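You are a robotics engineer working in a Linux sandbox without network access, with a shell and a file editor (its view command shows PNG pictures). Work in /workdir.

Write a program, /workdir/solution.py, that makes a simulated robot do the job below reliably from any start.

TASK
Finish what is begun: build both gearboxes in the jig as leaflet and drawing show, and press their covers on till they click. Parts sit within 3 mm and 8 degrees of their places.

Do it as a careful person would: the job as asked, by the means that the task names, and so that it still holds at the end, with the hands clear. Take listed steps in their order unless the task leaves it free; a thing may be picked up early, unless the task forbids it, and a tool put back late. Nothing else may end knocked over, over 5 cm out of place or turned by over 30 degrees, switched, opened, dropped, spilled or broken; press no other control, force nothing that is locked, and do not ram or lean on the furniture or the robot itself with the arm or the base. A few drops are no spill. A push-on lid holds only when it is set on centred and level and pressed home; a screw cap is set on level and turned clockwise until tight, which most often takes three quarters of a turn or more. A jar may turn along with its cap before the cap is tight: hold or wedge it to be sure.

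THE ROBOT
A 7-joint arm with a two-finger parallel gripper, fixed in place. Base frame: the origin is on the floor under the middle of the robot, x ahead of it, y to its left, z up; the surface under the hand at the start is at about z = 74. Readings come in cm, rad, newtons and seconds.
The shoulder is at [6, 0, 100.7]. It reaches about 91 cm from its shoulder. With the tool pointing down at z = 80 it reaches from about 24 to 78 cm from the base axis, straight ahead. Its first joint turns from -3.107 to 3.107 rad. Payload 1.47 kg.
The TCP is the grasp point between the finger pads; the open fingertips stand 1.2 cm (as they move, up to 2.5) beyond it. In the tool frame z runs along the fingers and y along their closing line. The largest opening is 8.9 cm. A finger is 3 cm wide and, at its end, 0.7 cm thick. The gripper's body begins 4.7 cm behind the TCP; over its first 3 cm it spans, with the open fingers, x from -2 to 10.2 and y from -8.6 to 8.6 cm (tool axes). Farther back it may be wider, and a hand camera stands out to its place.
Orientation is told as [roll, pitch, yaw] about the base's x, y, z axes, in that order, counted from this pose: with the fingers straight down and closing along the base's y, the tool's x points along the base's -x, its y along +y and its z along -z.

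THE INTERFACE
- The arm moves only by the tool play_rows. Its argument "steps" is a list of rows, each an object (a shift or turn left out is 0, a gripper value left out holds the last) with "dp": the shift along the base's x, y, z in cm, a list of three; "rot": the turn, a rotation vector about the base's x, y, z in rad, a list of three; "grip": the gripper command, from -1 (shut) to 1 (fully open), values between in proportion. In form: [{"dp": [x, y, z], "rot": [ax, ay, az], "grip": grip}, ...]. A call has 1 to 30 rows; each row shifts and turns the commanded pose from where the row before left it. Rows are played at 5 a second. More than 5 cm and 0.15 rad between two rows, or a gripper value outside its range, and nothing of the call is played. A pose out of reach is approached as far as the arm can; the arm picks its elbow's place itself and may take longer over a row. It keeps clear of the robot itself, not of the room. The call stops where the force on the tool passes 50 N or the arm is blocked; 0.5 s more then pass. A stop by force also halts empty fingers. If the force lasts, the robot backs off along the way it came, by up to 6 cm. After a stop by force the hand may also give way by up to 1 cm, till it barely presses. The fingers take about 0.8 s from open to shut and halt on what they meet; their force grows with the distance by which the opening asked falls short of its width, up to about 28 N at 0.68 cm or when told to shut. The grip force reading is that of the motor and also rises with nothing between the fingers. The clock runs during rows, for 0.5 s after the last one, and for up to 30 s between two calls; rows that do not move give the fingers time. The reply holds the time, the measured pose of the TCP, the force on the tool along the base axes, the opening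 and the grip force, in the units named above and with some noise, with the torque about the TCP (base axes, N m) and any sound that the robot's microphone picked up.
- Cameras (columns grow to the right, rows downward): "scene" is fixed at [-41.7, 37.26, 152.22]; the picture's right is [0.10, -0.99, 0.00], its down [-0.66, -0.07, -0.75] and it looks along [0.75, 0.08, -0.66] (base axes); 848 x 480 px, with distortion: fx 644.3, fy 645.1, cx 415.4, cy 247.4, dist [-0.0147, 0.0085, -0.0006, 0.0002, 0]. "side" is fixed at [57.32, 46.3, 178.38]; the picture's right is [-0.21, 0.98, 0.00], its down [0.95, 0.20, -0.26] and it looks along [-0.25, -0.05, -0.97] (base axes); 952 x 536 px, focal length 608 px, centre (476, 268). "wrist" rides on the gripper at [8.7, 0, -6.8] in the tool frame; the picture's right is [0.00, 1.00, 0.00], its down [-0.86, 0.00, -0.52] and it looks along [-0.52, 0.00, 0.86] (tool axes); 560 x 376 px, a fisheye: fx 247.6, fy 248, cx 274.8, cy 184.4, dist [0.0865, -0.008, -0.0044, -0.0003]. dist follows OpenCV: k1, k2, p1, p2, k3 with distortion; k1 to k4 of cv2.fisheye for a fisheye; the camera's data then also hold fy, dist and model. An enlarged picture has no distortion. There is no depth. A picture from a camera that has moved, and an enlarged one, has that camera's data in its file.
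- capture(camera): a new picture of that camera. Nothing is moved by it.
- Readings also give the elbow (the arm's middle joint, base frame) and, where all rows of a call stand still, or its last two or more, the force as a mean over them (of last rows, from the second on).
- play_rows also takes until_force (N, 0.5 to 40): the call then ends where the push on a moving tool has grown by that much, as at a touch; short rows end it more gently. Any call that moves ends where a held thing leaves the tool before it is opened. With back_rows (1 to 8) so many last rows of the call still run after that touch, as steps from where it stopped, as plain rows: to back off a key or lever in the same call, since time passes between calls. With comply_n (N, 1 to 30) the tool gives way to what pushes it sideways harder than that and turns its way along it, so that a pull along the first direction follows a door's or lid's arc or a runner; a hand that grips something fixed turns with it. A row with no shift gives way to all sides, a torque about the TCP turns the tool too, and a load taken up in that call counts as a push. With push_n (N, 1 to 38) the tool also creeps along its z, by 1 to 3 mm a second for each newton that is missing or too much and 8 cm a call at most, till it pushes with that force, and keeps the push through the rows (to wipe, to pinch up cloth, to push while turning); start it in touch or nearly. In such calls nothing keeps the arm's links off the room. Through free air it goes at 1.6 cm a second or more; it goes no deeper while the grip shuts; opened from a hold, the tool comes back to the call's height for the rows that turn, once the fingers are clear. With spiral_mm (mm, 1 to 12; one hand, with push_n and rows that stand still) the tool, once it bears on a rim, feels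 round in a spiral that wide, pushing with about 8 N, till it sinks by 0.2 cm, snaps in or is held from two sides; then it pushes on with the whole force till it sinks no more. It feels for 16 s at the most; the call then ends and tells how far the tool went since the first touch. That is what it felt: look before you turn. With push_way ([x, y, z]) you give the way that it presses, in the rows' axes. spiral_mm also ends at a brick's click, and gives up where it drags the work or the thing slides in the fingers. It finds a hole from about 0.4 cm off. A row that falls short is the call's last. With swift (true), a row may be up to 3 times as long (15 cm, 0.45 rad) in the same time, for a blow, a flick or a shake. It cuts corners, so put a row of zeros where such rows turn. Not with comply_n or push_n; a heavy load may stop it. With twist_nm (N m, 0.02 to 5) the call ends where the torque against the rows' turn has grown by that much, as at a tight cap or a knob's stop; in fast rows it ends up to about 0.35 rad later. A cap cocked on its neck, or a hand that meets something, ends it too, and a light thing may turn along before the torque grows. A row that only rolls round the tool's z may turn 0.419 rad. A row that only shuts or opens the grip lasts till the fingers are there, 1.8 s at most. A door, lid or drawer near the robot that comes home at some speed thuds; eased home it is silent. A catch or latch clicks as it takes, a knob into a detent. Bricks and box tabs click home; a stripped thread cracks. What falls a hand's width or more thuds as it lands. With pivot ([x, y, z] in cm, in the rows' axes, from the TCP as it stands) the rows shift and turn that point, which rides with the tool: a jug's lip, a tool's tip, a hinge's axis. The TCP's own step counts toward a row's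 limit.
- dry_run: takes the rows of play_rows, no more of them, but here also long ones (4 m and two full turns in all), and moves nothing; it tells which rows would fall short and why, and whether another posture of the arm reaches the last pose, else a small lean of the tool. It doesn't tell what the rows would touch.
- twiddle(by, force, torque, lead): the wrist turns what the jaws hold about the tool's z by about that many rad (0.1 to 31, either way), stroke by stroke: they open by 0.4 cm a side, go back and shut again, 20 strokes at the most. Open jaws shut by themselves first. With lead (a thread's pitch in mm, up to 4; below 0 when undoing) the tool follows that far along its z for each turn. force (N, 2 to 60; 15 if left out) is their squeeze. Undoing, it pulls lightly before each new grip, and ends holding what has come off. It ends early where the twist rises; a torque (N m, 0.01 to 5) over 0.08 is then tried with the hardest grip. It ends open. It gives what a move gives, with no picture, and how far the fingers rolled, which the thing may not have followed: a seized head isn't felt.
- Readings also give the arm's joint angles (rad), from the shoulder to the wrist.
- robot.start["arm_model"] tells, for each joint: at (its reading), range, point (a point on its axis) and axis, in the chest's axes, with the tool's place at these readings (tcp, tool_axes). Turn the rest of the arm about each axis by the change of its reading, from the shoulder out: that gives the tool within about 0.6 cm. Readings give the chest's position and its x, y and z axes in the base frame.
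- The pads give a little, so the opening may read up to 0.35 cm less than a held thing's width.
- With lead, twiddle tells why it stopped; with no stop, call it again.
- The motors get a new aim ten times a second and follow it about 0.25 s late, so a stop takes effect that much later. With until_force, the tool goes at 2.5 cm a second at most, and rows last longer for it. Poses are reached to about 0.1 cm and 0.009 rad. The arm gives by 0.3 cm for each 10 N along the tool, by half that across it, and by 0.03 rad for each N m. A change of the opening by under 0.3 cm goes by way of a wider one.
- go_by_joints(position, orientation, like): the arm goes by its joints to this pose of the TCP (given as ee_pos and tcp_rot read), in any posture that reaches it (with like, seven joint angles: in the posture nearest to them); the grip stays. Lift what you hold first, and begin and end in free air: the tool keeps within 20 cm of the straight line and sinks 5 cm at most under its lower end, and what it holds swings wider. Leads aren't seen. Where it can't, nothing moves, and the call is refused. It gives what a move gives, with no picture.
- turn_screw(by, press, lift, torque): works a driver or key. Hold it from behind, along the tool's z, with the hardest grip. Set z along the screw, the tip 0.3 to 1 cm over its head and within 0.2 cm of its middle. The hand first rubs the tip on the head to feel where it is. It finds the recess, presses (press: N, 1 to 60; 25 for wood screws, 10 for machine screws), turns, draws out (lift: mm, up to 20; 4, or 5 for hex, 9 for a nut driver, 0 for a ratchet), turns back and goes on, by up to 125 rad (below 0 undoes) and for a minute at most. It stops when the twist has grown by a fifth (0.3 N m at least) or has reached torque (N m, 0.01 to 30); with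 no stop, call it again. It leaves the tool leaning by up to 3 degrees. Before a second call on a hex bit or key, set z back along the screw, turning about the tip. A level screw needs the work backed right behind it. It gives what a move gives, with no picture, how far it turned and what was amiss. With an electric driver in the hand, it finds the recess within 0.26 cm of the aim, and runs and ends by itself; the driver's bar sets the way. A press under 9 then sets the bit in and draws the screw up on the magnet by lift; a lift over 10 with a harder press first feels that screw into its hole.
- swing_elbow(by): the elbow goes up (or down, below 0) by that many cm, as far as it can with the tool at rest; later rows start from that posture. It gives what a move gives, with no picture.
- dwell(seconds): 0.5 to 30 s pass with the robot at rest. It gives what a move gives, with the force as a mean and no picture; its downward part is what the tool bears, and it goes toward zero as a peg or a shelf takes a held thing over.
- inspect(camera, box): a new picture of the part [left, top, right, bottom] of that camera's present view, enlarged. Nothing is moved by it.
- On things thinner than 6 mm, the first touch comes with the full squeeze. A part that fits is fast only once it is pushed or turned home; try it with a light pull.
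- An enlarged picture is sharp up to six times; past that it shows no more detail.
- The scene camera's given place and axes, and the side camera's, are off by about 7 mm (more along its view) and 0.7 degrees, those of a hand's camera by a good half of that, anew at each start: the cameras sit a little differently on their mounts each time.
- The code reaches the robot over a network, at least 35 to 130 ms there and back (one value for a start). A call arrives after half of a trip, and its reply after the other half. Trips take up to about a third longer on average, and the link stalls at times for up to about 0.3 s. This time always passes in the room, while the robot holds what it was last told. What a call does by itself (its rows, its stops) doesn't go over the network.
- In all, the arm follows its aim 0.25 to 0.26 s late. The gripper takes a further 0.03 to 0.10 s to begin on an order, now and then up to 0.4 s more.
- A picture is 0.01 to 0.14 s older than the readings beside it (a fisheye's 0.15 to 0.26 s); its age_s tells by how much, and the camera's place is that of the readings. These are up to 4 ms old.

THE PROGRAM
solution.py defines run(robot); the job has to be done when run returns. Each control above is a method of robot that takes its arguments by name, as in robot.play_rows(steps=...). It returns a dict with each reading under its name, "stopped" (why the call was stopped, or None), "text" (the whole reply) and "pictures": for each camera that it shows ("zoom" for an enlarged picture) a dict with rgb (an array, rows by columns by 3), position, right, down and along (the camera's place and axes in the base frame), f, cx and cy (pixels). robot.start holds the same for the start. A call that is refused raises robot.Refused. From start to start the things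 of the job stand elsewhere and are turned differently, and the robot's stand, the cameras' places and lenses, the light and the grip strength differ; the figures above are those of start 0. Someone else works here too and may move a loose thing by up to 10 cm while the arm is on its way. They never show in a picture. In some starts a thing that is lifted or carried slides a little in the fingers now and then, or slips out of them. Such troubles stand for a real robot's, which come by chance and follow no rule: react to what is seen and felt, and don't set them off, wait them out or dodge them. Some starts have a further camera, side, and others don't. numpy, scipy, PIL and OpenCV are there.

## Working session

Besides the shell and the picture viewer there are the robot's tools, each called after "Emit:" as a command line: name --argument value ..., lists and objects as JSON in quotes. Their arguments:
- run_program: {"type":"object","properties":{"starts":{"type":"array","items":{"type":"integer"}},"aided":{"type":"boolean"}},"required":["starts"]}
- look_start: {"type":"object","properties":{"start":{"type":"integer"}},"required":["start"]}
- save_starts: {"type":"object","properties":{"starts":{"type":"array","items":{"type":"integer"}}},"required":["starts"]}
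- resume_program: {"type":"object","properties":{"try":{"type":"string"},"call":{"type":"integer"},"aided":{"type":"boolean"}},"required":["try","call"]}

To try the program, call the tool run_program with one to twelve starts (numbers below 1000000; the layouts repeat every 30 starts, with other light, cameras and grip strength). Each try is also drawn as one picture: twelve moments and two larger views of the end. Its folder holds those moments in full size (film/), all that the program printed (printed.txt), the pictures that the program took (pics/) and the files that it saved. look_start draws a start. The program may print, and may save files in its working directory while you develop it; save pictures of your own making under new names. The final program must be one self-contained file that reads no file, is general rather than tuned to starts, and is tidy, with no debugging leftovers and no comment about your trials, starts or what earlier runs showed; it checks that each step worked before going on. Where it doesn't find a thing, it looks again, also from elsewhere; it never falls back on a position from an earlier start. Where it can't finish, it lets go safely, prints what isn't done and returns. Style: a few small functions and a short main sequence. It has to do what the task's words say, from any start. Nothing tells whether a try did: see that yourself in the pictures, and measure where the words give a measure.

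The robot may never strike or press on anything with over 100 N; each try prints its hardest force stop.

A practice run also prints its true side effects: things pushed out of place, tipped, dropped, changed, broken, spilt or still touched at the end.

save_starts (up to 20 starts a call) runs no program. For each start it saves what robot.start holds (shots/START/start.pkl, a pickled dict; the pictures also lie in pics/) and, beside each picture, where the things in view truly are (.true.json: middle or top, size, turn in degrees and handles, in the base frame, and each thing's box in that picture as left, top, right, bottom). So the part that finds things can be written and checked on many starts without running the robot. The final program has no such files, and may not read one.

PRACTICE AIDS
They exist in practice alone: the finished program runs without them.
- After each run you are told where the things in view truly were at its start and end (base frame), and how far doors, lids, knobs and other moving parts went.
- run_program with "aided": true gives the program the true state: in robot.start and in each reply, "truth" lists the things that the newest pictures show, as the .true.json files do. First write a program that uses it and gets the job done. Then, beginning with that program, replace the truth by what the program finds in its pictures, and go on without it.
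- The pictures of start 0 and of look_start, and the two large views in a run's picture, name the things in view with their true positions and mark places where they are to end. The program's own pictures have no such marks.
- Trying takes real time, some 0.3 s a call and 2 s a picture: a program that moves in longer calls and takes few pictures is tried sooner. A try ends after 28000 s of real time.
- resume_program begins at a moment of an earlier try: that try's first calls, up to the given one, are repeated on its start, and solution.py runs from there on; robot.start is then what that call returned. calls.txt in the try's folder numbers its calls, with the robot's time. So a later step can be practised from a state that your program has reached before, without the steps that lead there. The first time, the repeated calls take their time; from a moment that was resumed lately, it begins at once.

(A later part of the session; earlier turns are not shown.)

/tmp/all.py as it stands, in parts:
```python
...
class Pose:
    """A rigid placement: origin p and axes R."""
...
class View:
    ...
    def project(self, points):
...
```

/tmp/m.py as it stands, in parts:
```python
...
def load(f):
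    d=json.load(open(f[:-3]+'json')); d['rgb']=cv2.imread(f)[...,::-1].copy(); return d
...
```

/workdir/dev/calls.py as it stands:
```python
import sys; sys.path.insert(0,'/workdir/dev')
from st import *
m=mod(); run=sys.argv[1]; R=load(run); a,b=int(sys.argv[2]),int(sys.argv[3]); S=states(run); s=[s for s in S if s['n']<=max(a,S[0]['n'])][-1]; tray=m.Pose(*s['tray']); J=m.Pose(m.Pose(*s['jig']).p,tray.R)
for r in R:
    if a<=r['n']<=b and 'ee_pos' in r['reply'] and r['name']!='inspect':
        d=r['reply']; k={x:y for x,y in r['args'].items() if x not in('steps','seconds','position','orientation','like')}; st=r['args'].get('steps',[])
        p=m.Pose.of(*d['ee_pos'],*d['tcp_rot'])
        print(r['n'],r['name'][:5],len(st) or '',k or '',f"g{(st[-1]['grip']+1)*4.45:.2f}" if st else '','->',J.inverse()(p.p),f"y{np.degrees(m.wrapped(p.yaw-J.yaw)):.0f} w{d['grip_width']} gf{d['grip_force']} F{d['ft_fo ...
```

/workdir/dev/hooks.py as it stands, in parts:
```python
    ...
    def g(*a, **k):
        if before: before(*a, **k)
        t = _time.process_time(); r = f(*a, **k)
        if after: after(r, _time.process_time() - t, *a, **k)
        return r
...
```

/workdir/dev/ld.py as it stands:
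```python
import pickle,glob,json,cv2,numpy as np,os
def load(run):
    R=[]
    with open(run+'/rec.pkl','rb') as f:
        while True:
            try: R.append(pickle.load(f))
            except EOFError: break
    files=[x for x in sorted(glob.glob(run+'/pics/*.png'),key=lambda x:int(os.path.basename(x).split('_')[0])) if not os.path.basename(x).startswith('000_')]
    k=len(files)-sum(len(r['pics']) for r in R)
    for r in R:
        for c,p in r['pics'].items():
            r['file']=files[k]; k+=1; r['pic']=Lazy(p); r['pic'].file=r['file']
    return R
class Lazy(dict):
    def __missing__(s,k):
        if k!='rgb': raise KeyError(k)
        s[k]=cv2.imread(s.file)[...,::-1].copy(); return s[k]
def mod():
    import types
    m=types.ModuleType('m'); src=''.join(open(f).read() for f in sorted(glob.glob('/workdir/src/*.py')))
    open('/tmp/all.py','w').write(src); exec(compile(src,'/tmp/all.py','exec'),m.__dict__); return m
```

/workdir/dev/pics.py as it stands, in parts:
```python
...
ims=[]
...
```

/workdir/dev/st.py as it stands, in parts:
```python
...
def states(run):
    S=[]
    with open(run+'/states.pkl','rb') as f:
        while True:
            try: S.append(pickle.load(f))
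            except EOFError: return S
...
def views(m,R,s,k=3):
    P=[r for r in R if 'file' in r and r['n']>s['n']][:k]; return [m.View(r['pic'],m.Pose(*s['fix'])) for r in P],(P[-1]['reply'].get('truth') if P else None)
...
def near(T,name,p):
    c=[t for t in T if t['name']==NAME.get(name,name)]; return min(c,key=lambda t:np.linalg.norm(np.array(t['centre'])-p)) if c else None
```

Emit:
run_program --starts '[94,95,96,97,98,99,100,102,104,89]' --aided true

```text
start 94: the program ran to its end; ended at 1096 s after 790 calls; force stops 0; side effects: none; picture: runs/043_start94/film.png
truly, at the start (base frame, cm): housing half middle [46.8, -9.1, 75.4], turned -90.0 degrees; can motor middle [45.6, 25.0, 74.8], turned -118.0 degrees; crown wheel middle [50.6, 18.9, 75.6], turned -90.0 degrees; stop pawl middle [50.6, 14.5, 75.5], turned -90.0 degrees; step wheel middle [50.6, 10.1, 75.6], turned -90.0 degrees; cam wheel middle [50.6, 5.7, 75.6], turned -90.0 degrees; slide rack middle [53.3, -39.9, 74.3], turned -114.0 degrees; housing half middle [42.4, -9.1, 75.4], turned -90.0 degrees; can motor middle [56.9, 7.7, 74.8], turned -153.0 degrees; crown wheel middle [45.6, 18.9, 75.6], turned -90.0 degrees; stop pawl middle [45.6, 14.5, 75.5], turned -90.0 degrees; step wheel middle [45.6, 10.1, 75.6], turned -90.0 degrees; cam wheel middle [45.6, 5.7, 75.6], turned -90.0 degrees; slide rack middle [33.1, -37.7, 74.3], turned 6.0 degrees; housing cover middle [42.6, -22.8, 74.5], turned 152.0 degrees; housing cover middle [54.1, -19.4, 74.5], turned 70.0 degrees
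truly, at the end (base frame, cm): housing half middle [46.8, -8.9, 75.4], turned -90.0 degrees; can motor middle [42.3, -5.4, 75.9], turned -90.0 degrees; crown wheel middle [42.3, -7.5, 75.8], turned -90.0 degrees; stop pawl middle [42.4, -9.4, 75.7], turned -89.0 degrees; step wheel middle [42.4, -8.4, 75.8], turned -90.0 degrees; cam wheel middle [46.8, -10.1, 75.8], turned -90.0 degrees; slide rack middle [46.8, -13.1, 75.4], turned -90.0 degrees; housing half middle [42.4, -9.2, 75.4], turned -90.0 degrees; can motor middle [46.7, -5.1, 75.9], turned -90.0 degrees; crown wheel middle [46.7, -7.2, 75.8], turned -90.0 degrees; stop pawl middle [46.8, -9.2, 75.7], turned -90.0 degrees; step wheel middle [46.8, -8.2, 75.8], turned -90.0 degrees; cam wheel middle [42.4, -10.4, 75.8], turned -90.0 degrees; slide rack middle [42.3, -13.4, 75.4], turned -90.0 degrees; housing cover middle [46.8, -8.9, 76.5], turned -90.0 degrees; housing cover middle [42.4, -9.2, 76.5], turned -90.0 degrees
Both gearboxes are built, and their covers have clicked on.

start 95: the program ran to its end; ended at 2224 s after 1529 calls; force stops 0; side effects: none; picture: runs/043_start95/film.png
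truly, at the start (base frame, cm): housing half middle [46.6, 26.6, 75.4], turned -45.0 degrees; can motor middle [18.8, 50.4, 74.8], turned -120.0 degrees; crown wheel middle [29.5, 49.1, 75.6], turned -45.0 degrees; stop pawl middle [32.6, 46.0, 75.5], turned -45.0 degrees; step wheel middle [35.7, 42.9, 75.6], turned -45.0 degrees; cam wheel middle [38.8, 39.8, 75.6], turned -45.0 degrees; slide rack middle [55.9, 15.4, 74.3], turned -173.0 degrees; housing half middle [43.4, 23.5, 75.4], turned -45.0 degrees; can motor middle [29.4, 27.7, 74.8], turned 47.0 degrees; crown wheel middle [26.0, 45.6, 75.6], turned -45.0 degrees; stop pawl middle [29.1, 42.5, 75.5], turned -45.0 degrees; step wheel middle [32.2, 39.4, 75.6], turned -45.0 degrees; cam wheel middle [35.3, 36.3, 75.6], turned -45.0 degrees; slide rack middle [47.2, 6.4, 74.3], turned 31.0 degrees; housing cover middle [32.9, 21.3, 74.5], turned -145.0 degrees; housing cover middle [36.9, 10.7, 74.5], turned -65.0 degrees
truly, at the end (base frame, cm): housing half middle [46.6, 26.5, 75.4], turned -45.0 degrees; can motor middle [40.8, 26.3, 75.9], turned -41.0 degrees; crown wheel middle [45.3, 27.7, 75.8], turned -46.0 degrees; stop pawl middle [46.7, 26.3, 75.7], turned -45.0 degrees; step wheel middle [43.0, 24.1, 75.8], turned 135.0 degrees; cam wheel middle [47.5, 25.6, 75.8], turned -45.0 degrees; slide rack middle [49.6, 23.4, 75.4], turned -45.0 degrees; housing half middle [43.5, 23.6, 75.4], turned -45.0 degrees; can motor middle [43.9, 29.2, 75.9], turned -47.0 degrees; crown wheel middle [42.3, 24.8, 75.8], turned -47.0 degrees; stop pawl middle [43.6, 23.4, 75.7], turned -45.0 degrees; step wheel middle [46.0, 27.0, 75.8], turned -45.0 degrees; cam wheel middle [44.4, 22.7, 75.8], turned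 -43.0 degrees; slide rack middle [46.5, 20.5, 75.4], turned -44.0 degrees; housing cover middle [44.8, 23.2, 76.6], turned -38.0 degrees; housing cover middle [36.9, 10.7, 74.5], turned -65.0 degrees
Stopped, as a cover didn't click on. Not done: cover 1, cover 2

start 96: the program ran to its end; ended at 1135 s after 800 calls; force stops 0; side effects: none; picture: runs/043_start96/film.png
truly, at the start (base frame, cm): housing half middle [57.2, 30.2, 75.4], turned -45.0 degrees; can motor middle [32.6, 59.0, 74.8], turned 113.0 degrees; crown wheel middle [40.1, 52.7, 75.6], turned -45.0 degrees; stop pawl middle [43.2, 49.6, 75.5], turned -45.0 degrees; step wheel middle [46.3, 46.4, 75.6], turned -45.0 degrees; cam wheel middle [49.4, 43.3, 75.6], turned -45.0 degrees; slide rack middle [44.5, 34.7, 74.3], turned 141.0 degrees; housing half middle [54.0, 27.0, 75.4], turned -45.0 degrees; can motor middle [61.3, 12.6, 74.8], turned 66.0 degrees; crown wheel middle [36.6, 49.1, 75.6], turned -45.0 degrees; stop pawl middle [39.7, 46.0, 75.5], turned -45.0 degrees; step wheel middle [42.8, 42.9, 75.6], turned -45.0 degrees; cam wheel middle [45.9, 39.8, 75.6], turned -45.0 degrees; slide rack middle [55.6, 5.0, 74.3], turned -7.0 degrees; housing cover middle [62.5, 34.2, 74.5], turned 143.0 degrees; housing cover middle [80.7, 9.1, 74.5], turned 8.0 degrees
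truly, at the end (base frame, cm): housing half middle [57.3, 30.2, 75.4], turned -45.0 degrees; can motor middle [54.5, 32.9, 75.9], turned -46.0 degrees; crown wheel middle [56.1, 31.4, 75.8], turned -45.0 degrees; stop pawl middle [54.4, 26.9, 75.7], turned -45.0 degrees; step wheel middle [56.8, 30.7, 75.8], turned -45.0 degrees; cam wheel middle [58.1, 29.3, 75.8], turned -45.0 degrees; slide rack middle [57.2, 24.1, 75.4], turned -45.0 degrees; housing half middle [54.2, 27.1, 75.4], turned -45.0 degrees; can motor middle [51.5, 29.8, 75.9], turned -45.0 degrees; crown wheel middle [52.9, 28.3, 75.8], turned -45.0 degrees; stop pawl middle [57.4, 30.0, 75.7], turned -45.0 degrees; step wheel middle [53.7, 27.6, 75.8], turned -45.0 degrees; cam wheel middle [55.0, 26.2, 75.8], turned -45.0 degrees; slide rack middle [60.3, 27.2, 75.4], turned -47.0 degrees; housing cover middle [57.3, 30.2, 76.5], turned -45.0 degrees; housing cover middle [54.2, 27.1, 76.5], turned -45.0 degrees
Both gearboxes are built, and their covers have clicked on.

start 97: the program ran to its end; ended at 1043 s after 765 calls; force stops 0; side effects: none; picture: runs/043_start97/film.png
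truly, at the start (base frame, cm): housing half middle [57.2, 30.2, 75.4], turned -45.0 degrees; can motor middle [39.5, 24.6, 74.8], turned -45.0 degrees; crown wheel middle [40.1, 52.7, 75.6], turned -45.0 degrees; stop pawl middle [43.2, 49.6, 75.5], turned -45.0 degrees; step wheel middle [46.3, 46.4, 75.6], turned -45.0 degrees; cam wheel middle [49.4, 43.3, 75.6], turned -45.0 degrees; slide rack middle [53.0, 38.7, 74.3], turned -170.0 degrees; housing half middle [54.0, 27.0, 75.4], turned -45.0 degrees; can motor middle [46.5, 26.7, 74.8], turned -29.0 degrees; crown wheel middle [36.6, 49.1, 75.6], turned -45.0 degrees; stop pawl middle [39.7, 46.0, 75.5], turned -45.0 degrees; step wheel middle [42.8, 42.9, 75.6], turned -45.0 degrees; cam wheel middle [45.9, 39.8, 75.6], turned -45.0 degrees; slide rack middle [50.7, 22.0, 74.3], turned 22.0 degrees; housing cover middle [72.1, 13.0, 74.5], turned -139.0 degrees; housing cover middle [52.1, 13.8, 74.5], turned -113.0 degrees
truly, at the end (base frame, cm): housing half middle [57.3, 30.2, 75.4], turned -45.0 degrees; can motor middle [54.5, 32.9, 75.9], turned -45.0 degrees; crown wheel middle [56.0, 31.4, 75.8], turned -45.0 degrees; stop pawl middle [54.4, 26.9, 75.7], turned -44.0 degrees; step wheel middle [56.8, 30.7, 75.8], turned -45.0 degrees; cam wheel middle [55.1, 26.2, 75.8], turned -45.0 degrees; slide rack middle [60.3, 27.2, 75.4], turned -45.0 degrees; housing half middle [54.2, 27.1, 75.4], turned -45.0 degrees; can motor middle [51.4, 29.8, 75.9], turned -45.0 degrees; crown wheel middle [53.0, 28.2, 75.8], turned -46.0 degrees; stop pawl middle [57.5, 30.0, 75.7], turned -44.0 degrees; step wheel middle [53.7, 27.6, 75.8], turned -45.0 degrees; cam wheel middle [58.1, 29.3, 75.8], turned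 -45.0 degrees; slide rack middle [57.2, 24.1, 75.4], turned -45.0 degrees; housing cover middle [57.3, 30.2, 76.5], turned -45.0 degrees; housing cover middle [54.2, 27.1, 76.5], turned -45.0 degrees
Both gearboxes are built, and their covers have clicked on.

start 98: the program ran to its end; ended at 1162 s after 793 calls; force stops 0; side effects: none; picture: runs/043_start98/film.png
truly, at the start (base frame, cm): housing half middle [43.0, 30.2, 75.4], turned -45.0 degrees; can motor middle [35.9, 17.3, 74.8], turned 134.0 degrees; crown wheel middle [26.0, 52.7, 75.6], turned -45.0 degrees; stop pawl middle [29.1, 49.6, 75.5], turned -45.0 degrees; step wheel middle [32.2, 46.5, 75.6], turned -45.0 degrees; cam wheel middle [35.3, 43.3, 75.6], turned -45.0 degrees; slide rack middle [30.8, 32.1, 74.3], turned -84.0 degrees; housing half middle [39.9, 27.1, 75.4], turned -45.0 degrees; can motor middle [13.0, 55.3, 74.8], turned -4.0 degrees; crown wheel middle [22.4, 49.1, 75.6], turned -45.0 degrees; stop pawl middle [25.5, 46.0, 75.5], turned -45.0 degrees; step wheel middle [28.6, 42.9, 75.6], turned -45.0 degrees; cam wheel middle [31.8, 39.8, 75.6], turned -45.0 degrees; slide rack middle [52.4, 3.5, 74.3], turned -111.0 degrees; housing cover middle [54.4, 22.2, 74.5], turned 132.0 degrees; housing cover middle [43.4, 7.5, 74.5], turned 73.0 degrees
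truly, at the end (base frame, cm): housing half middle [43.2, 30.2, 75.4], turned -45.0 degrees; can motor middle [37.3, 29.8, 75.9], turned -45.0 degrees; crown wheel middle [41.9, 31.3, 75.8], turned -46.0 degrees; stop pawl middle [43.3, 30.0, 75.7], turned -44.0 degrees; step wheel middle [42.6, 30.7, 75.8], turned -45.0 degrees; cam wheel middle [40.9, 26.2, 75.8], turned -45.0 degrees; slide rack middle [43.1, 24.1, 75.4], turned -45.0 degrees; housing half middle [40.0, 27.1, 75.4], turned -45.0 degrees; can motor middle [40.4, 33.0, 75.9], turned -45.0 degrees; crown wheel middle [38.8, 28.2, 75.8], turned -45.0 degrees; stop pawl middle [40.2, 26.9, 75.7], turned -45.0 degrees; step wheel middle [39.5, 27.6, 75.8], turned -45.0 degrees; cam wheel middle [44.0, 29.3, 75.8], turned -45.0 degrees; slide rack middle [46.0, 27.1, 75.4], turned -45.0 degrees; housing cover middle [43.2, 30.2, 76.5], turned -45.0 degrees; housing cover middle [40.0, 27.1, 76.5], turned -45.0 degrees
Both gearboxes are built, and their covers have clicked on.

start 99: the program ran to its end; ended at 1157 s after 799 calls; force stops 0; side effects: none; picture: runs/043_start99/film.png
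truly, at the start (base frame, cm): housing half middle [43.0, 44.3, 75.4], turned -45.0 degrees; can motor middle [34.9, 64.2, 74.8], turned -59.0 degrees; crown wheel middle [26.0, 66.8, 75.6], turned -45.0 degrees; stop pawl middle [29.1, 63.7, 75.5], turned -45.0 degrees; step wheel middle [32.2, 60.6, 75.6], turned -45.0 degrees; cam wheel middle [35.3, 57.5, 75.6], turned -45.0 degrees; slide rack middle [68.8, 22.0, 74.3], turned 158.0 degrees; housing half middle [39.9, 41.2, 75.4], turned -45.0 degrees; can motor middle [25.8, 42.7, 74.8], turned 114.0 degrees; crown wheel middle [22.4, 63.3, 75.6], turned -45.0 degrees; stop pawl middle [25.5, 60.2, 75.5], turned -45.0 degrees; step wheel middle [28.6, 57.1, 75.6], turned -45.0 degrees; cam wheel middle [31.8, 53.9, 75.6], turned -45.0 degrees; slide rack middle [60.2, 20.8, 74.3], turned 162.0 degrees; housing cover middle [33.4, 34.3, 74.5], turned 158.0 degrees; housing cover middle [49.8, 25.7, 74.5], turned -25.0 degrees
truly, at the end (base frame, cm): housing half middle [43.0, 44.5, 75.4], turned -45.0 degrees; can motor middle [40.3, 47.2, 75.9], turned -47.0 degrees; crown wheel middle [41.9, 45.6, 75.8], turned -45.0 degrees; stop pawl middle [40.1, 41.2, 75.7], turned -45.0 degrees; step wheel middle [39.4, 41.9, 75.8], turned -45.0 degrees; cam wheel middle [44.0, 43.5, 75.8], turned -45.0 degrees; slide rack middle [46.1, 41.3, 75.4], turned -45.0 degrees; housing half middle [39.9, 41.4, 75.4], turned -45.0 degrees; crown wheel middle [38.6, 42.6, 75.8], turned -46.0 degrees; stop pawl middle [43.2, 44.3, 75.7], turned -45.0 degrees; step wheel middle [42.5, 44.9, 75.8], turned -45.0 degrees; cam wheel middle [40.7, 40.5, 75.8], turned -46.0 degrees; slide rack middle [43.0, 38.2, 75.4], turned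 -42.0 degrees; housing cover middle [43.0, 44.5, 76.5], turned -45.0 degrees; housing cover middle [39.9, 41.4, 76.5], turned -45.0 degrees; gearbox drawing middle [68.1, 46.2, 87.3], turned -49.0 degrees
Both gearboxes are built, and their covers have clicked on.

start 100: the program ran to its end; ended at 1175 s after 857 calls; force stops 0; side effects: none; picture: runs/043_start100/film.png
truly, at the start (base frame, cm): housing half middle [39.5, 33.7, 75.4], turned -45.0 degrees; can motor middle [38.5, 41.3, 74.8], turned 31.0 degrees; crown wheel middle [22.4, 56.2, 75.6], turned -45.0 degrees; stop pawl middle [25.5, 53.1, 75.5], turned -45.0 degrees; step wheel middle [28.6, 50.0, 75.6], turned -45.0 degrees; cam wheel middle [31.8, 46.9, 75.6], turned -45.0 degrees; slide rack middle [49.0, 34.1, 74.3], turned 108.0 degrees; housing half middle [36.4, 30.6, 75.4], turned -45.0 degrees; can motor middle [30.1, 28.4, 74.8], turned -101.0 degrees; crown wheel middle [18.9, 52.7, 75.6], turned -45.0 degrees; stop pawl middle [22.0, 49.6, 75.5], turned -45.0 degrees; step wheel middle [25.1, 46.5, 75.6], turned -45.0 degrees; cam wheel middle [28.2, 43.3, 75.6], turned -45.0 degrees; slide rack middle [28.0, 21.6, 74.3], turned -99.0 degrees; housing cover middle [42.2, 14.7, 74.5], turned -142.0 degrees; housing cover middle [52.8, 21.9, 74.5], turned -28.0 degrees
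truly, at the end (base frame, cm): housing half middle [39.5, 33.8, 75.4], turned -45.0 degrees; can motor middle [36.8, 36.5, 75.9], turned -45.0 degrees; crown wheel middle [35.2, 31.8, 75.8], turned -45.0 degrees; stop pawl middle [39.7, 33.6, 75.7], turned -45.0 degrees; step wheel middle [35.9, 31.1, 75.8], turned -46.0 degrees; cam wheel middle [40.4, 32.9, 75.8], turned -45.0 degrees; slide rack middle [42.6, 30.7, 75.4], turned -45.0 degrees; housing half middle [36.5, 30.6, 75.4], turned -45.0 degrees; can motor middle [33.7, 33.4, 75.9], turned -45.0 degrees; crown wheel middle [38.2, 35.0, 75.8], turned -45.0 degrees; stop pawl middle [36.6, 30.4, 75.7], turned -45.0 degrees; step wheel middle [39.0, 34.3, 75.8], turned -45.0 degrees; cam wheel middle [37.3, 29.7, 75.8], turned -45.0 degrees; slide rack middle [39.4, 27.6, 75.4], turned -46.0 degrees; housing cover middle [39.5, 33.8, 76.5], turned -45.0 degrees; housing cover middle [36.5, 30.6, 76.5], turned -45.0 degrees
Both gearboxes are built, and their covers have clicked on.

start 102: the program ran to its end; ended at 1153 s after 812 calls; force stops 0; side effects: none; picture: runs/043_start102/film.png
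truly, at the start (base frame, cm): housing half middle [50.1, 30.2, 75.4], turned -45.0 degrees; can motor middle [15.3, 48.7, 74.8], turned -70.0 degrees; crown wheel middle [33.0, 52.7, 75.6], turned -45.0 degrees; stop pawl middle [36.1, 49.6, 75.5], turned -45.0 degrees; step wheel middle [39.3, 46.4, 75.6], turned -45.0 degrees; cam wheel middle [42.4, 43.3, 75.6], turned -45.0 degrees; slide rack middle [55.6, 17.2, 74.3], turned 159.0 degrees; housing half middle [47.0, 27.1, 75.4], turned -45.0 degrees; can motor middle [15.4, 37.0, 74.8], turned -4.0 degrees; crown wheel middle [29.5, 49.1, 75.6], turned -45.0 degrees; stop pawl middle [32.6, 46.0, 75.5], turned -45.0 degrees; step wheel middle [35.7, 42.9, 75.6], turned -45.0 degrees; cam wheel middle [38.8, 39.8, 75.6], turned -45.0 degrees; slide rack middle [50.9, 3.9, 74.3], turned 25.0 degrees; housing cover middle [42.1, 15.0, 74.5], turned 99.0 degrees; housing cover middle [79.0, 5.3, 74.5], turned 29.0 degrees
truly, at the end (base frame, cm): housing half middle [50.2, 30.2, 75.4], turned -45.0 degrees; can motor middle [44.1, 29.9, 75.9], turned -45.0 degrees; crown wheel middle [49.0, 31.4, 75.8], turned -46.0 degrees; stop pawl middle [50.4, 30.0, 75.7], turned -44.0 degrees; step wheel middle [49.7, 30.7, 75.8], turned -45.0 degrees; cam wheel middle [51.1, 29.3, 75.8], turned -45.0 degrees; slide rack middle [50.0, 24.1, 75.4], turned -43.0 degrees; housing half middle [46.9, 27.2, 75.4], turned -45.0 degrees; can motor middle [47.6, 32.9, 75.9], turned -45.0 degrees; crown wheel middle [45.7, 28.4, 75.8], turned -45.0 degrees; stop pawl middle [47.1, 27.0, 75.7], turned -45.0 degrees; step wheel middle [46.4, 27.7, 75.8], turned -45.0 degrees; cam wheel middle [47.8, 26.3, 75.8], turned -44.0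 degrees; slide rack middle [53.2, 27.2, 75.4], turned -45.0 degrees; housing cover middle [50.2, 30.2, 76.5], turned -45.0 degrees; housing cover middle [46.9, 27.2, 76.5], turned -45.0 degrees
Both gearboxes are built, and their covers have clicked on.

start 104: the program ran to its end; ended at 1154 s after 831 calls; force stops 0; side effects: none; picture: runs/043_start104/film.png
truly, at the start (base frame, cm): housing half middle [46.8, -4.1, 75.4], turned -90.0 degrees; can motor middle [36.7, -1.2, 74.8], turned -21.0 degrees; crown wheel middle [50.6, 23.9, 75.6], turned -90.0 degrees; stop pawl middle [50.6, 19.5, 75.5], turned -90.0 degrees; step wheel middle [50.6, 15.1, 75.6], turned -90.0 degrees; cam wheel middle [50.6, 10.7, 75.6], turned -90.0 degrees; slide rack middle [36.0, -7.7, 74.3], turned 172.0 degrees; housing half middle [42.4, -4.1, 75.4], turned -90.0 degrees; can motor middle [37.7, 6.9, 74.8], turned -123.0 degrees; crown wheel middle [45.6, 23.9, 75.6], turned -90.0 degrees; stop pawl middle [45.6, 19.5, 75.5], turned -90.0 degrees; step wheel middle [45.6, 15.1, 75.6], turned -90.0 degrees; cam wheel middle [45.6, 10.7, 75.6], turned -90.0 degrees; slide rack middle [55.1, -21.7, 74.3], turned -76.0 degrees; housing cover middle [40.8, -19.8, 74.5], turned -110.0 degrees; housing cover middle [33.5, -34.9, 74.5], turned 139.0 degrees
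truly, at the end (base frame, cm): housing half middle [46.9, -4.0, 75.4], turned -90.0 degrees; can motor middle [42.5, -0.4, 75.9], turned -91.0 degrees; crown wheel middle [42.4, -2.5, 75.8], turned -92.0 degrees; stop pawl middle [42.4, -4.4, 75.7], turned -90.0 degrees; step wheel middle [42.5, -3.4, 75.8], turned -90.0 degrees; cam wheel middle [42.4, -5.4, 75.8], turned -90.0 degrees; slide rack middle [46.8, -8.4, 75.4], turned -90.0 degrees; housing half middle [42.4, -4.2, 75.4], turned -90.0 degrees; can motor middle [46.9, -0.1, 75.9], turned -90.0 degrees; crown wheel middle [46.8, -2.3, 75.8], turned -90.0 degrees; stop pawl middle [46.8, -4.3, 75.7], turned -90.0 degrees; step wheel middle [46.8, -3.3, 75.8], turned -90.0 degrees; cam wheel middle [46.8, -5.3, 75.8], turned -90.0 degrees; slide rack middle [42.3, -8.4, 75.4], turned -90.0 degrees; housing cover middle [42.4, -4.2, 76.5], turned -90.0 degrees; housing cover middle [46.9, -4.0, 76.5], turned -90.0 degrees
Both gearboxes are built, and their covers have clicked on.

start 89: the program ran to its end; ended at 1202 s after 817 calls; force stops 0; side effects: none; picture: runs/043_start89/film.png
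truly, at the start (base frame, cm): housing half middle [50.1, 37.2, 75.4], turned -45.0 degrees; can motor middle [46.2, 53.9, 74.8], turned -104.0 degrees; crown wheel middle [33.0, 59.7, 75.6], turned -45.0 degrees; stop pawl middle [36.1, 56.6, 75.5], turned -45.0 degrees; step wheel middle [39.3, 53.5, 75.6], turned -45.0 degrees; cam wheel middle [42.4, 50.4, 75.6], turned -45.0 degrees; slide rack middle [35.0, 28.5, 74.3], turned 13.0 degrees; housing half middle [47.0, 34.1, 75.4], turned -45.0 degrees; can motor middle [56.2, 39.0, 74.8], turned -124.0 degrees; crown wheel middle [29.5, 56.2, 75.6], turned -45.0 degrees; stop pawl middle [32.6, 53.1, 75.5], turned -45.0 degrees; step wheel middle [35.7, 50.0, 75.6], turned -45.0 degrees; cam wheel middle [38.8, 46.9, 75.6], turned -45.0 degrees; slide rack middle [73.1, 19.9, 74.3], turned -116.0 degrees; housing cover middle [53.6, 21.6, 74.5], turned 71.0 degrees; housing cover middle [66.0, 28.6, 74.5], turned 88.0 degrees
truly, at the end (base frame, cm): housing half middle [50.2, 37.3, 75.4], turned -45.0 degrees; can motor middle [47.4, 40.0, 75.9], turned -45.0 degrees; crown wheel middle [49.0, 38.4, 75.8], turned -45.0 degrees; stop pawl middle [50.5, 37.1, 75.7], turned -44.0 degrees; step wheel middle [49.7, 37.8, 75.8], turned -46.0 degrees; cam wheel middle [51.1, 36.4, 75.8], turned -45.0 degrees; slide rack middle [53.2, 34.3, 75.4], turned -44.0 degrees; housing half middle [47.1, 34.2, 75.4], turned -45.0 degrees; can motor middle [44.5, 36.8, 75.9], turned -45.0 degrees; crown wheel middle [45.9, 35.4, 75.8], turned -46.0 degrees; stop pawl middle [47.3, 34.0, 75.7], turned -45.0 degrees; step wheel middle [46.6, 34.7, 75.8], turned -45.0 degrees; cam wheel middle [48.0, 33.3, 75.8], turned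 -45.0 degrees; slide rack middle [50.1, 31.2, 75.4], turned -45.0 degrees; housing cover middle [50.2, 37.3, 76.5], turned -44.0 degrees; housing cover middle [47.1, 34.2, 76.5], turned -46.0 degrees
Both gearboxes are built, and their covers have clicked on.
```

```bash
cd /workdir; python3 dev/t_miss.py 43; python3 dev/brief.py runs/043* | cut -c1-420; grep -n "" runs/043_start95/log.txt | sed -n '/install cover 0/,$p' | cut -d: -f2- | cut -c1-175 | grep -v "felt \|housing \[" | head -70
```

```text
043_start97 cam 0.15 dx 0.11 dy -0.06 z 1.99 yaw 5 tilt 7 t98 herr  [ 0.03 -0.  ]
{'crown': [20, 0], 'stop': [20, 0], 'step': [20, 0], 'cam': [20, 1]}
== 043_start100 [857 1175s] end 65 Both gearboxes are built, and their covers have clicked on.
    moto1 135:touch 136:hi1.16 145:rub 163:far 163:stage 193:stage
== 043_start102 [812 1153s] end 54 Both gearboxes are built, and their covers have clicked on.
    cove0 669:touch | cove1 734:stage
== 043_start104 [831 1154s] end 66 Both gearboxes are built, and their covers have clicked on.
    moto0 87:touch | moto1 130:touch 131:hi1.09 140:rub | cove0 673:touch | cove1 752:PICK FAILED 761:NONE 761:sweep 822:touch
== 043_start89 [817 1202s] end 60 Both gearboxes are built, and their covers have clicked on.
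    moto0 73:stage | crow0 186:ERR0.4 186:stage 215:stage | cove0 689:touch | cove1 760:ERR0.4 789:touch
== 043_start94 [790 1096s] end 54 Both gearboxes are built, and their covers have clicked on.
    moto0 78:stage | cove0 633:ERR0.5 655:touch | cove1 739:ERR0.5 781:touch
== 043_start95 [1529 2224s] end 82 Stopped, as a cover didn't click on. Not done: cover 1, cove
    cam0 429:ERR0.8 429:stage 436:PICK FAILED 445:stage | cove0 702:touch 706:touch 710:touch 714:touch 715:PRESS FAILED 715:stage 730:PICK FAILED 748:touch 752:touch 756:touch 760:touch 761:PRESS FAILED 761:stage 764:touch 764:SETTLE 766:PICK FAILED 773:touch 784:touch 788:touch 792:touch 796:touch
== 043_start96 [800 1135s] end 65 Both gearboxes are built, and their covers have clicked on.
    moto0 97:hi1.11 106:stage 113:PICK FAILED 122:rub | cove0 653:touch | cove1 722:stage 791:touch
== 043_start97 [765 1043s] end 54 Both gearboxes are built, and their covers have clicked on.
    cam1 467:hi0.15 476:sqT | cove0 666:touch | cove1 737:touch
== 043_start98 [793 1162s] end 61 Both gearboxes are built, and their covers have clicked on.
    moto1 132:touch 133:hi1.16 144:stage 166:stage | cove0 675:touch | cove1 765:touch 784:touch
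== 043_start99 [799 1157s] end 53 Both gearboxes are built, and their covers have clicked on.
    moto0 75:stage | cove1 771:touch
[626 877s] install cover 0
[668 932s]   measure cover [ 5.66 11.22  0.22] y80 tilt 3 like 0.81 0s err 0.3 z0.5 t0
[692 974s]   unwind [0.342, -0.054, 0.002, 2.307, -0.003, 0.885, -2.007]
[697 977s]   rack seen 0 [-0.91 -1.  ] h0.27 rac(-0.07,0.00,z1.4,0d)
[699 977s]   SLID 0 0.5 h0.34 rac(0.00,-0.07,z1.4,0d) cov(0.35,0.07,z2.5,2d) => h0.27 rac(-0.07,0.00,z1.4,0d)
[702 984s]    # stopped in row 14: the force on the tool changed by as much as was asked; the commanded pose now lies on the row's line, as far along as the tool got  [] [43.2
[706 991s]    # stopped in row 15: the force on the tool changed by as much as was asked; the commanded pose now lies on the row's line, as far along as the tool got  [] [41.2
[710 999s]    # stopped in row 17: the force on the tool changed by as much as was asked; the commanded pose now lies on the row's line, as far along as the tool got  [] [46.0
[714 1007s]    # stopped in row 19: the force on the tool changed by as much as was asked; the commanded pose now lies on the row's line, as far along as the tool got  [] [43.
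[715 1008s]   PRESS FAILED []
[715 1008s] STAGE cover  w 2.60 pick [-0.52  2.12  2.33] y-180 [0. 0.] release [-15.58   8.55   0.35] y-180 [0. 0.] tilt 0
[730 1030s]   PICK FAILED 3.61 2.600000000000004
[730 1030s]   DROPPED cover [-0.38  2.12  2.53] y-180
[743 1043s]   rack seen 0 [-0.81 -1.  ] h0.27 rac(-0.14,-0.21,z1.4,-2d)
[745 1043s]   SLID 0 0.5 h0.34 rac(-0.07,0.00,z1.4,-1d) cov(0.42,1.13,z3.3,-4d) => h0.27 rac(-0.14,-0.21,z1.4,-2d)
[748 1050s]    # stopped in row 14: the force on the tool changed by as much as was asked; the commanded pose now lies on the row's line, as far along as the tool got  [] [43.
[752 1057s]    # stopped in row 15: the force on the tool changed by as much as was asked; the commanded pose now lies on the row's line, as far along as the tool got  [] [41.
[756 1064s]    # stopped in row 16: the force on the tool changed by as much as was asked; the commanded pose now lies on the row's line, as far along as the tool got  [] [46.
[760 1072s]    # stopped in row 19: the force on the tool changed by as much as was asked; the commanded pose now lies on the row's line, as far along as the tool got  [] [43.
[761 1073s]   PRESS FAILED []
[761 1073s] STAGE cover  w 2.60 pick [-0.52  2.12  2.25] y-180 [0. 0.] release [-15.58   8.55   0.25] y-180 [0. 0.] tilt 0
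[764 1078s]    # stopped in row 6: the force on the tool changed by as much as was asked; the commanded pose now lies on the row's line, as far along as the tool got  [] [43.6
[764 1078s]   SETTLE failed [-0.01  0.08  0.68  0.   -0.01  0.  ]
[766 1081s]   PICK FAILED 3.62 2.600000000000004
[766 1081s]   DROPPED cover [-0.38  2.12  2.55] y-180
[773 1090s]    # stopped in row 10: the force on the tool changed by as much as was asked; the commanded pose now lies on the row's line, as far along as the tool got  [] [49.
[779 1094s]   rack seen 0 [-0.71 -1.  ] h0.27 rac(-0.14,-0.21,z1.4,-3d)
[781 1094s]   SLID 0 0.5 h0.27 rac(-0.07,-0.14,z1.4,-3d) cov(0.42,0.42,z2.6,5d) => h0.27 rac(-0.14,-0.21,z1.4,-3d)
[784 1101s]    # stopped in row 12: the force on the tool changed by as much as was asked; the commanded pose now lies on the row's line, as far along as the tool got  [] [43.
[788 1108s]    # stopped in row 18: the force on the tool changed by as much as was asked; the commanded pose now lies on the row's line, as far along as the tool got  [] [41.
[792 1116s]    # stopped in row 16: the force on the tool changed by as much as was asked; the commanded pose now lies on the row's line, as far along as the tool got  [] [46.
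[796 1124s]    # stopped in row 21: the force on the tool changed by as much as was asked; the commanded pose now lies on the row's line, as far along as the tool got  [] [43.
[797 1125s]   PRESS FAILED []
[797 1125s] STAGE cover  w 2.60 pick [-0.24  2.12  2.15] y0 [0. 0.] release [-15.29   8.55   0.15] y0 [0. 0.] tilt 0
[800 1135s]    # stopped in row 5: the force on the tool changed by as much as was asked; the commanded pose now lies on the row's line, as far along as the tool got  [] [43.4
[800 1135s]   SETTLE failed [ 0.02  0.1   0.84 -0.    0.   -0.  ]
[802 1138s]   PICK FAILED 3.61 2.600000000000004
[802 1138s]   DROPPED cover [-0.38  2.12  2.55] y-180
[809 1147s]    # stopped in row 10: the force on the tool changed by as much as was asked; the commanded pose now lies on the row's line, as far along as the tool got  [] [49.
[815 1151s]   rack seen 0 [-0.69 -1.  ] h0.27 rac(-0.14,-0.07,z1.4,-1d)
[817 1151s]   SLID 0 0.5 h0.34 rac(-0.07,-0.14,z1.4,-1d) cov(0.35,0.50,z2.6,6d) => h0.27 rac(-0.14,-0.07,z1.4,-1d)
[820 1157s]    # stopped in row 13: the force on the tool changed by as much as was asked; the commanded pose now lies on the row's line, as far along as the tool got  [] [43.
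[824 1165s]    # stopped in row 16: the force on the tool changed by as much as was asked; the commanded pose now lies on the row's line, as far along as the tool got  [] [41.
[828 1172s]    # stopped in row 19: the force on the tool changed by as much as was asked; the commanded pose now lies on the row's line, as far along as the tool got  [] [46.
[832 1180s]    # stopped in row 20: the force on the tool changed by as much as was asked; the commanded pose now lies on the row's line, as far along as the tool got  [] [43.
[833 1182s]   PRESS FAILED []
[833 1182s] STAGE cover  w 2.60 pick [-0.24  2.12  2.48] y0 [0. 0.] release [-15.29   8.55   0.45] y0 [0. 0.] tilt 0
[836 1186s]    # stopped in row 6: the force on the tool changed by as much as was asked; the commanded pose now lies on the row's line, as far along as the tool got  [] [43.4
[836 1186s]   SETTLE failed [-0.03  0.04  0.49 -0.   -0.01 -0.  ]
[838 1189s]   PICK FAILED 3.6 2.600000000000004
[838 1189s]   DROPPED cover [-0.38  2.12  2.58] y-180
[851 1203s]   rack seen 0 [-0.98 -1.  ] h0.27 rac(-0.14,-0.07,z1.4,-2d)
[853 1203s]   SLID 0 0.5 h0.27 rac(0.00,-0.07,z1.4,-1d) cov(0.57,0.71,z2.6,8d) => h0.27 rac(-0.14,-0.07,z1.4,-2d)
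[856 1209s]    # stopped in row 12: the force on the tool changed by as much as was asked; the commanded pose now lies on the row's line, as far along as the tool got  [] [43.
[860 1216s]    # stopped in row 15: the force on the tool changed by as much as was asked; the commanded pose now lies on the row's line, as far along as the tool got  [] [41.
[864 1224s]    # stopped in row 19: the force on the tool changed by as much as was asked; the commanded pose now lies on the row's line, as far along as the tool got  [] [46.
[868 1232s]    # stopped in row 20: the force on the tool changed by as much as was asked; the commanded pose now lies on the row's line, as far along as the tool got  [] [43.
[869 1233s]   PRESS FAILED []
[869 1233s] STAGE cover  w 2.60 pick [-0.52  2.12  2.52] y-180 [0. 0.] release [-15.58   8.55   0.45] y-180 [0. 0.] tilt 0
[872 1243s]    # stopped in row 6: the force on the tool changed by as much as was asked; the commanded pose now lies on the row's line, as far along as the tool got  [] [43.6
[872 1243s]   SETTLE failed [-0.03 -0.07  0.46  0.   -0.   -0.  ]
[874 1245s]   PICK FAILED 3.62 2.600000000000004
[874 1245s]   DROPPED cover [-0.38  2.12  2.62] y-180
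[881 1255s]    # stopped in row 10: the force on the tool changed by as much as was asked; the commanded pose now lies on the row's line, as far along as the tool got  [] [49.
[887 1259s]   rack seen 0 [-1. -1.] h0.27 rac(-0.14,-0.07,z1.4,-2d)
[889 1259s]   SLID 0 0.5 h0.27 rac(-0.14,-0.07,z1.4,-2d) cov(0.49,0.78,z2.6,9d) => h0.27 rac(-0.14,-0.07,z1.4,-2d)
[892 1266s]    # stopped in row 13: the force on the tool changed by as much as was asked; the commanded pose now lies on the row's line, as far along as the tool got  [] [43.
[896 1273s]    # stopped in row 16: the force on the tool changed by as much as was asked; the commanded pose now lies on the row's line, as far along as the tool got  [] [41.
[900 1280s]    # stopped in row 19: the force on the tool changed by as much as was asked; the commanded pose now lies on the row's line, as far along as the tool got  [] [46.
[904 1288s]    # stopped in row 18: the force on the tool changed by as much as was asked; the commanded pose now lies on the row's line, as far along as the tool got  [] [43.
```

```bash
cd /workdir && python3 dev/calls.py runs/043_start100 126 136 | cut -c1-170; grep "^\[14[45] \|^\[163 " runs/043_start100/log.txt | cut -c1-140;  python3 dev/calls.py runs/043_start104 123 131 | cut -c1-170; grep "^\[140 " runs/043_start104/log.txt | cut -c1-140; python3 dev/calls.py runs/043_start96 88 97 | cut -c1-170; grep "^\[106 \|^\[122 " runs/043_start96/log.txt | cut -c1-140; python3 dev/calls.py runs/043_start98 124 133 | cut -c1-170; grep "^\[14[234] " runs/043_start98/log.txt | cut -c1-140; grep -c "FELT HIGH motor" runs/03[0-8]*/log.txt runs/042*/log.txt | grep -v ":0"
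```

```text
126 play_ 2 {'until_force': 5} g1.44 -> [-4.41 -2.19  5.7 ] y-0 w1.9 gf14.4 F[-0.4, 0.2, -0.5] 
127 play_ 4  g1.44 -> [-4.36 -2.17  5.46] y0 w1.9 gf13.7 F[0.1, 0.0, 0.2] 
128 play_ 4  g1.44 -> [-4.27 -2.09  5.39] y-0 w1.9 gf13.5 F[-0.2, 0.6, -0.7] 
129 play_ 4  g1.44 -> [-4.38 -2.06  5.43] y-0 w1.9 gf13.2 F[0.0, 0.0, 0.1] 
130 play_ 7 {'until_force': 5} g1.44 -> [-4.37 -2.12  4.66] y-0 w1.9 gf13.5 F[0.8, 0.3, -0.5] 
131 play_ 7 {'until_force': 4} g1.44 -> [-3.81 -2.38  4.68] y-1 w1.9 gf14.2 F[0.5, 0.4, 0.4] 
132 play_ 3  g2.54 -> [-3.81 -2.36  4.64] y-2 w2.55 gf0.0 F[-0.3, 0.6, -0.7] 
133 play_ 4  g2.54 -> [-3.86 -2.28  6.16] y-2 w2.55 gf0.2 F[-0.2, 0.3, 0.9] 
134 play_ 4  g0.40 -> [-3.84 -2.15  6.56] y0 w0.36 gf0.1 F[-0.1, -0.2, 0.6] 
135 play_ 4 {'until_force': 5} g0.40 -> [-3.8  -2.11  5.65] y0 w0.36 gf0.0 F[0.9, 1.3, 0.7] stopped in row 4: the force on the tool changed by
136 play_ 2  g0.40 -> [-3.9  -2.12  7.05] y0 w0.36 gf0.1 F[0.7, -0.2, -0.2] 
[145 217s]   measure motor [-3.7  -2.29  1.88] y-1 tilt 49 like 0.68 3s err 0.1 z1.9 t0
[145 217s]   housing [ 0.18 -2.2   0.  ] y0 0.0 err [ 0.07 -0.04]
[145 217s]   RUB
[163 244s]   measure motor [-3.65 -2.24  1.84] y-5 tilt 89 like 0.73 3s err 0.1 z1.9 t0
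[163 244s]   housing [ 0.19 -2.21  0.  ] y0 0.1 err [ 0.08 -0.04]
[163 244s]   NOT NEAR motor [ 0.04 -0.03 -0.01] [91. -4.  2.]
[163 244s] STAGE motor  w 2.50 pick [-4.   -1.35  3.62] y-89 [ 7. 55.] release [-8.38 -7.93  0.78] y-89 [  0. -25.] tilt 11
123 play_ 2 {'until_force': 5} g1.44 -> [-4.41  2.28  5.71] y0 w1.92 gf15.9 F[-1.3, 0.5, -0.3] 
124 play_ 4  g1.44 -> [-4.23  2.28  5.43] y0 w1.92 gf15.8 F[-0.2, -0.2, -0.1] 
125 play_ 7 {'until_force': 5} g1.44 -> [-4.3   2.21  4.54] y0 w1.92 gf16.1 F[-0.6, -0.7, 0.2] 
126 play_ 7 {'until_force': 4} g1.44 -> [-3.73  2.11  4.62] y-1 w1.92 gf15.9 F[-0.7, 4.4, 0.5] 
127 play_ 3  g2.54 -> [-3.59  2.07  4.63] y-1 w2.59 gf0.0 F[0.1, -0.1, -0.8] 
128 play_ 4  g2.54 -> [-3.69  2.12  6.14] y-1 w2.59 gf0.1 F[-0.2, -0.2, 0.2] 
129 play_ 4  g0.40 -> [-3.77  2.25  6.49] y0 w0.31 gf0.1 F[0.1, -0.2, 0.1] 
130 play_ 4 {'until_force': 5} g0.40 -> [-3.74  2.4   5.58] y-0 w0.0 gf6.6 F[0.3, -0.1, -0.3] stopped in row 4: the force on the tool changed by
131 play_ 2  g0.40 -> [-3.75  2.35  7.05] y-0 w0.39 gf0.1 F[0.0, 1.2, 0.5] 
[140 220s]   measure motor [ 3.69 -2.26  1.91] y176 tilt 49 like 0.51 3s err 0.0 z1.9 t0
[140 220s]   housing [-0.23 -2.27  0.  ] y180 -0.0 err [ 0.12 -0.  ]
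[140 220s]   RUB
88 play_ 4  g1.44 -> [-4.1   2.33  5.41] y-180 w1.95 gf13.4 F[-0.1, 0.2, -0.3] 
89 play_ 4  g1.44 -> [-4.19  2.26  5.36] y-180 w1.95 gf13.5 F[0.3, -0.3, 0.2] 
90 play_ 7 {'until_force': 5} g1.44 -> [-4.18  2.26  4.64] y-180 w1.95 gf13.9 F[0.8, 0.0, 0.4] 
91 play_ 7 {'until_force': 4} g1.44 -> [-3.74  2.13  4.66] y179 w1.95 gf13.3 F[-2.3, 0.6, 0.4] 
92 play_ 3  g2.54 -> [-3.66  2.1   4.64] y179 w2.54 gf0.1 F[-0.1, 0.4, -0.2] 
93 play_ 4  g2.54 -> [-3.69  2.17  6.16] y179 w2.54 gf0.1 F[0.7, -1.0, -0.2] 
94 play_ 4  g0.40 -> [-3.9   2.27  6.51] y-180 w0.36 gf0.1 F[-0.9, 0.4, -0.1] 
95 play_ 4 {'until_force': 5} g0.40 -> [-3.89  2.29  5.59] y-180 w0.24 gf0.0 F[-0.9, 0.4, 4.5] 
96 play_ 4  g0.40 -> [-3.88  2.43  5.6 ] y-180 w0.0 gf2.2 F[-0.7, -0.4, 10.6] 
97 play_ 2  g0.40 -> [-3.73  2.16  7.14] y-180 w0.38 gf0.0 F[0.3, 0.2, -0.4] 
[106 168s]   measure motor [-3.58  2.24  2.14] y15 tilt 86 like 0.50 3s err 0.1 z2.2 t14
[106 168s]   housing [0.32 2.29 0.  ] y0 0.4 err [0.06 0.03]
[106 168s] STAGE motor  w 1.54 pick [-3.55  2.26  2.32] y177 [4. 0.] release [ -3.52 -10.15   1.24] y177 [  0. -20.] tilt 90
[122 195s]   measure motor [-3.75  2.28  1.71] y0 tilt 2 like 0.57 3s err 0.2 z1.9 t0
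[122 195s]   housing [0.28 2.29 0.  ] y0 0.4 err [0.02 0.03]
[122 195s]   RUB
124 play_ 4  g1.44 -> [-4.28  2.32  5.4 ] y-0 w1.97 gf14.1 F[0.9, -0.9, 0.3] 
125 play_ 4  g1.44 -> [-4.28  2.33  5.39] y-0 w1.91 gf13.5 F[-0.4, 0.0, -0.6] 
126 play_ 4  g1.44 -> [-4.3   2.28  5.42] y0 w1.91 gf13.6 F[0.0, -0.8, -0.9] 
127 play_ 7 {'until_force': 5} g1.44 -> [-4.33  2.26  4.67] y0 w1.91 gf13.6 F[0.5, 0.5, 0.9] 
128 play_ 7 {'until_force': 4} g1.44 -> [-3.79  2.11  4.66] y-1 w1.91 gf13.6 F[-0.6, -0.5, 0.4] 
129 play_ 3  g2.54 -> [-3.79  2.11  4.67] y-1 w2.58 gf0.2 F[-0.5, -0.7, 0.5] 
130 play_ 4  g2.54 -> [-3.78  2.09  6.17] y-1 w2.58 gf0.1 F[0.4, 0.0, 0.1] 
131 play_ 4  g0.40 -> [-3.75  2.33  6.48] y-0 w0.34 gf0.1 F[0.2, -0.1, -0.5] 
132 play_ 4 {'until_force': 5} g0.40 -> [-3.78  2.31  5.65] y-0 w0.34 gf0.1 F[-0.6, -0.3, 0.1] stopped in row 4: the force on the tool changed by
133 play_ 2  g0.40 -> [-3.92  2.26  7.02] y-0 w0.34 gf0.1 F[-0.2, 0.3, -0.8] 
[144 228s]   measure motor [ 3.73 -2.22  2.19] y-168 tilt 90 like 0.72 3s err 0.1 z2.2 t14
[144 228s]   housing [-0.2  -2.34  0.  ] y-180 0.4 err [-0.03 -0.03]
[144 228s] STAGE motor  w 2.50 pick [ 4.4  -3.06  3.93] y95 [24. 52.] release [-3.73  8.13  0.78] y95 [  0. -25.] tilt 10
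runs/034_start70/log.txt:1
```

```bash
cd /workdir && cat dev/pics.py; python3 - <<'E'
import sys; sys.path.insert(0,'/workdir/dev')
from st import *
m=mod(); ims=[]
for run,a in (('runs/043_start96',97),('runs/043_start98',133),('runs/043_start100',136),('runs/043_start104',131)):
    R=load(run); s=[s for s in states(run) if s['n']>=a][0]; V,T=views(m,R,s); g=m.Pose(*s['guess']); print(near(T,'motor',g.p),near(T,'housing half',g.p))
    row=[]
    for v in V:
        c=v.project(g.p).astype(int); h=int(2.6*v.focal[0]/np.linalg.norm(g.p-v.camera.p)); im=np.pad(v.rgb,((h,h),(h,h),(0,0)))[c[1]:c[1]+2*h,c[0]:c[0]+2*h]
        row.append(cv2.resize((255*(im/255)**.7).astype(np.uint8)[...,::-1],(400,400)))
    ims.append(np.vstack(row))
cv2.imwrite('v/a.jpg',np.hstack(ims),[1,88])
E
```

```text
"""pics.py RUN:CALL[:K].. -> v/a.jpg : the K zoom pictures taken last before CALL, and truth near the jig"""
import sys; sys.path.insert(0,'/workdir/dev')
from st import *
ims=[]
for arg in sys.argv[1:]:
    run,call,*k=arg.split(':'); R=load('runs/'+run); P=[r for r in R if 'file' in r and r['n']<=int(call)][-int(k[0] if k else 3):]
    S=states('runs/'+run); s=[s for s in S if s['n']<=int(call)][-1]; m=mod(); J=m.Pose(s['jig'][0],s['tray'][1])
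    for r in P:
        im=cv2.imread(r['file']); ims.append(cv2.resize(im,(520,520*im.shape[0]//im.shape[1]),interpolation=cv2.INTER_AREA))
    print(arg,[ (t['name'][:9],J.inverse()(t['centre']).round(1).tolist(),t.get('tilt')) for t in P[-1]['reply'].get('truth',[]) if (abs(J.inverse()(t['centre'])[:2])<(8,4.5)).all()])
h=max(i.shape[0] for i in ims); ims=[np.pad(i,((0,h-i.shape[0]),(0,0),(0,0))) for i in ims]
while len(ims)%3: ims.append(ims[0]*0)
cv2.imwrite('v/a.jpg',np.vstack([np.hstack(ims[i:i+3]) for i in range(0,len(ims),3)]),[1,88])
{'name': 'can motor', 'centre': [54.5, 32.7, 76.2], 'size': [3.2, 1.9, 1.5], 'yaw': -47.0, 'tilt': 14, 'foot_top_z': [75.1, 77.3]} {'name': 'housing half', 'centre': [57.3, 30.0, 75.4], 'size': [11.4, 2.6, 1.1], 'yaw': -44.0, 'tilt': 0, 'foot_top_z': [74.9, 76.0]}
{'name': 'can motor', 'centre': [40.4, 32.8, 76.2], 'size': [3.2, 1.9, 1.5], 'yaw': -49.0, 'tilt': 14, 'foot_top_z': [75.1, 77.3]} {'name': 'housing half', 'centre': [43.2, 30.1, 75.4], 'size': [11.4, 2.6, 1.1], 'yaw': -45.0, 'tilt': 0, 'foot_top_z': [74.9, 76.0]}
{'name': 'can motor', 'centre': [33.7, 33.1, 75.9], 'size': [3.2, 1.9, 1.5], 'yaw': -47.0, 'tilt': 0, 'foot_top_z': [75.1, 76.6]} {'name': 'housing half', 'centre': [36.4, 30.4, 75.4], 'size': [11.4, 2.6, 1.1], 'yaw': -45.0, 'tilt': 0, 'foot_top_z': [74.9, 76.0]}
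{'name': 'can motor', 'centre': [46.7, -0.4, 75.9], 'size': [3.2, 1.9, 1.5], 'yaw': -92.0, 'tilt': 0, 'foot_top_z': [75.1, 76.6]} {'name': 'housing half', 'centre': [46.7, -4.2, 75.4], 'size': [11.4, 2.6, 1.1], 'yaw': -91.0, 'tilt': 0, 'foot_top_z': [74.9, 76.0]}
```

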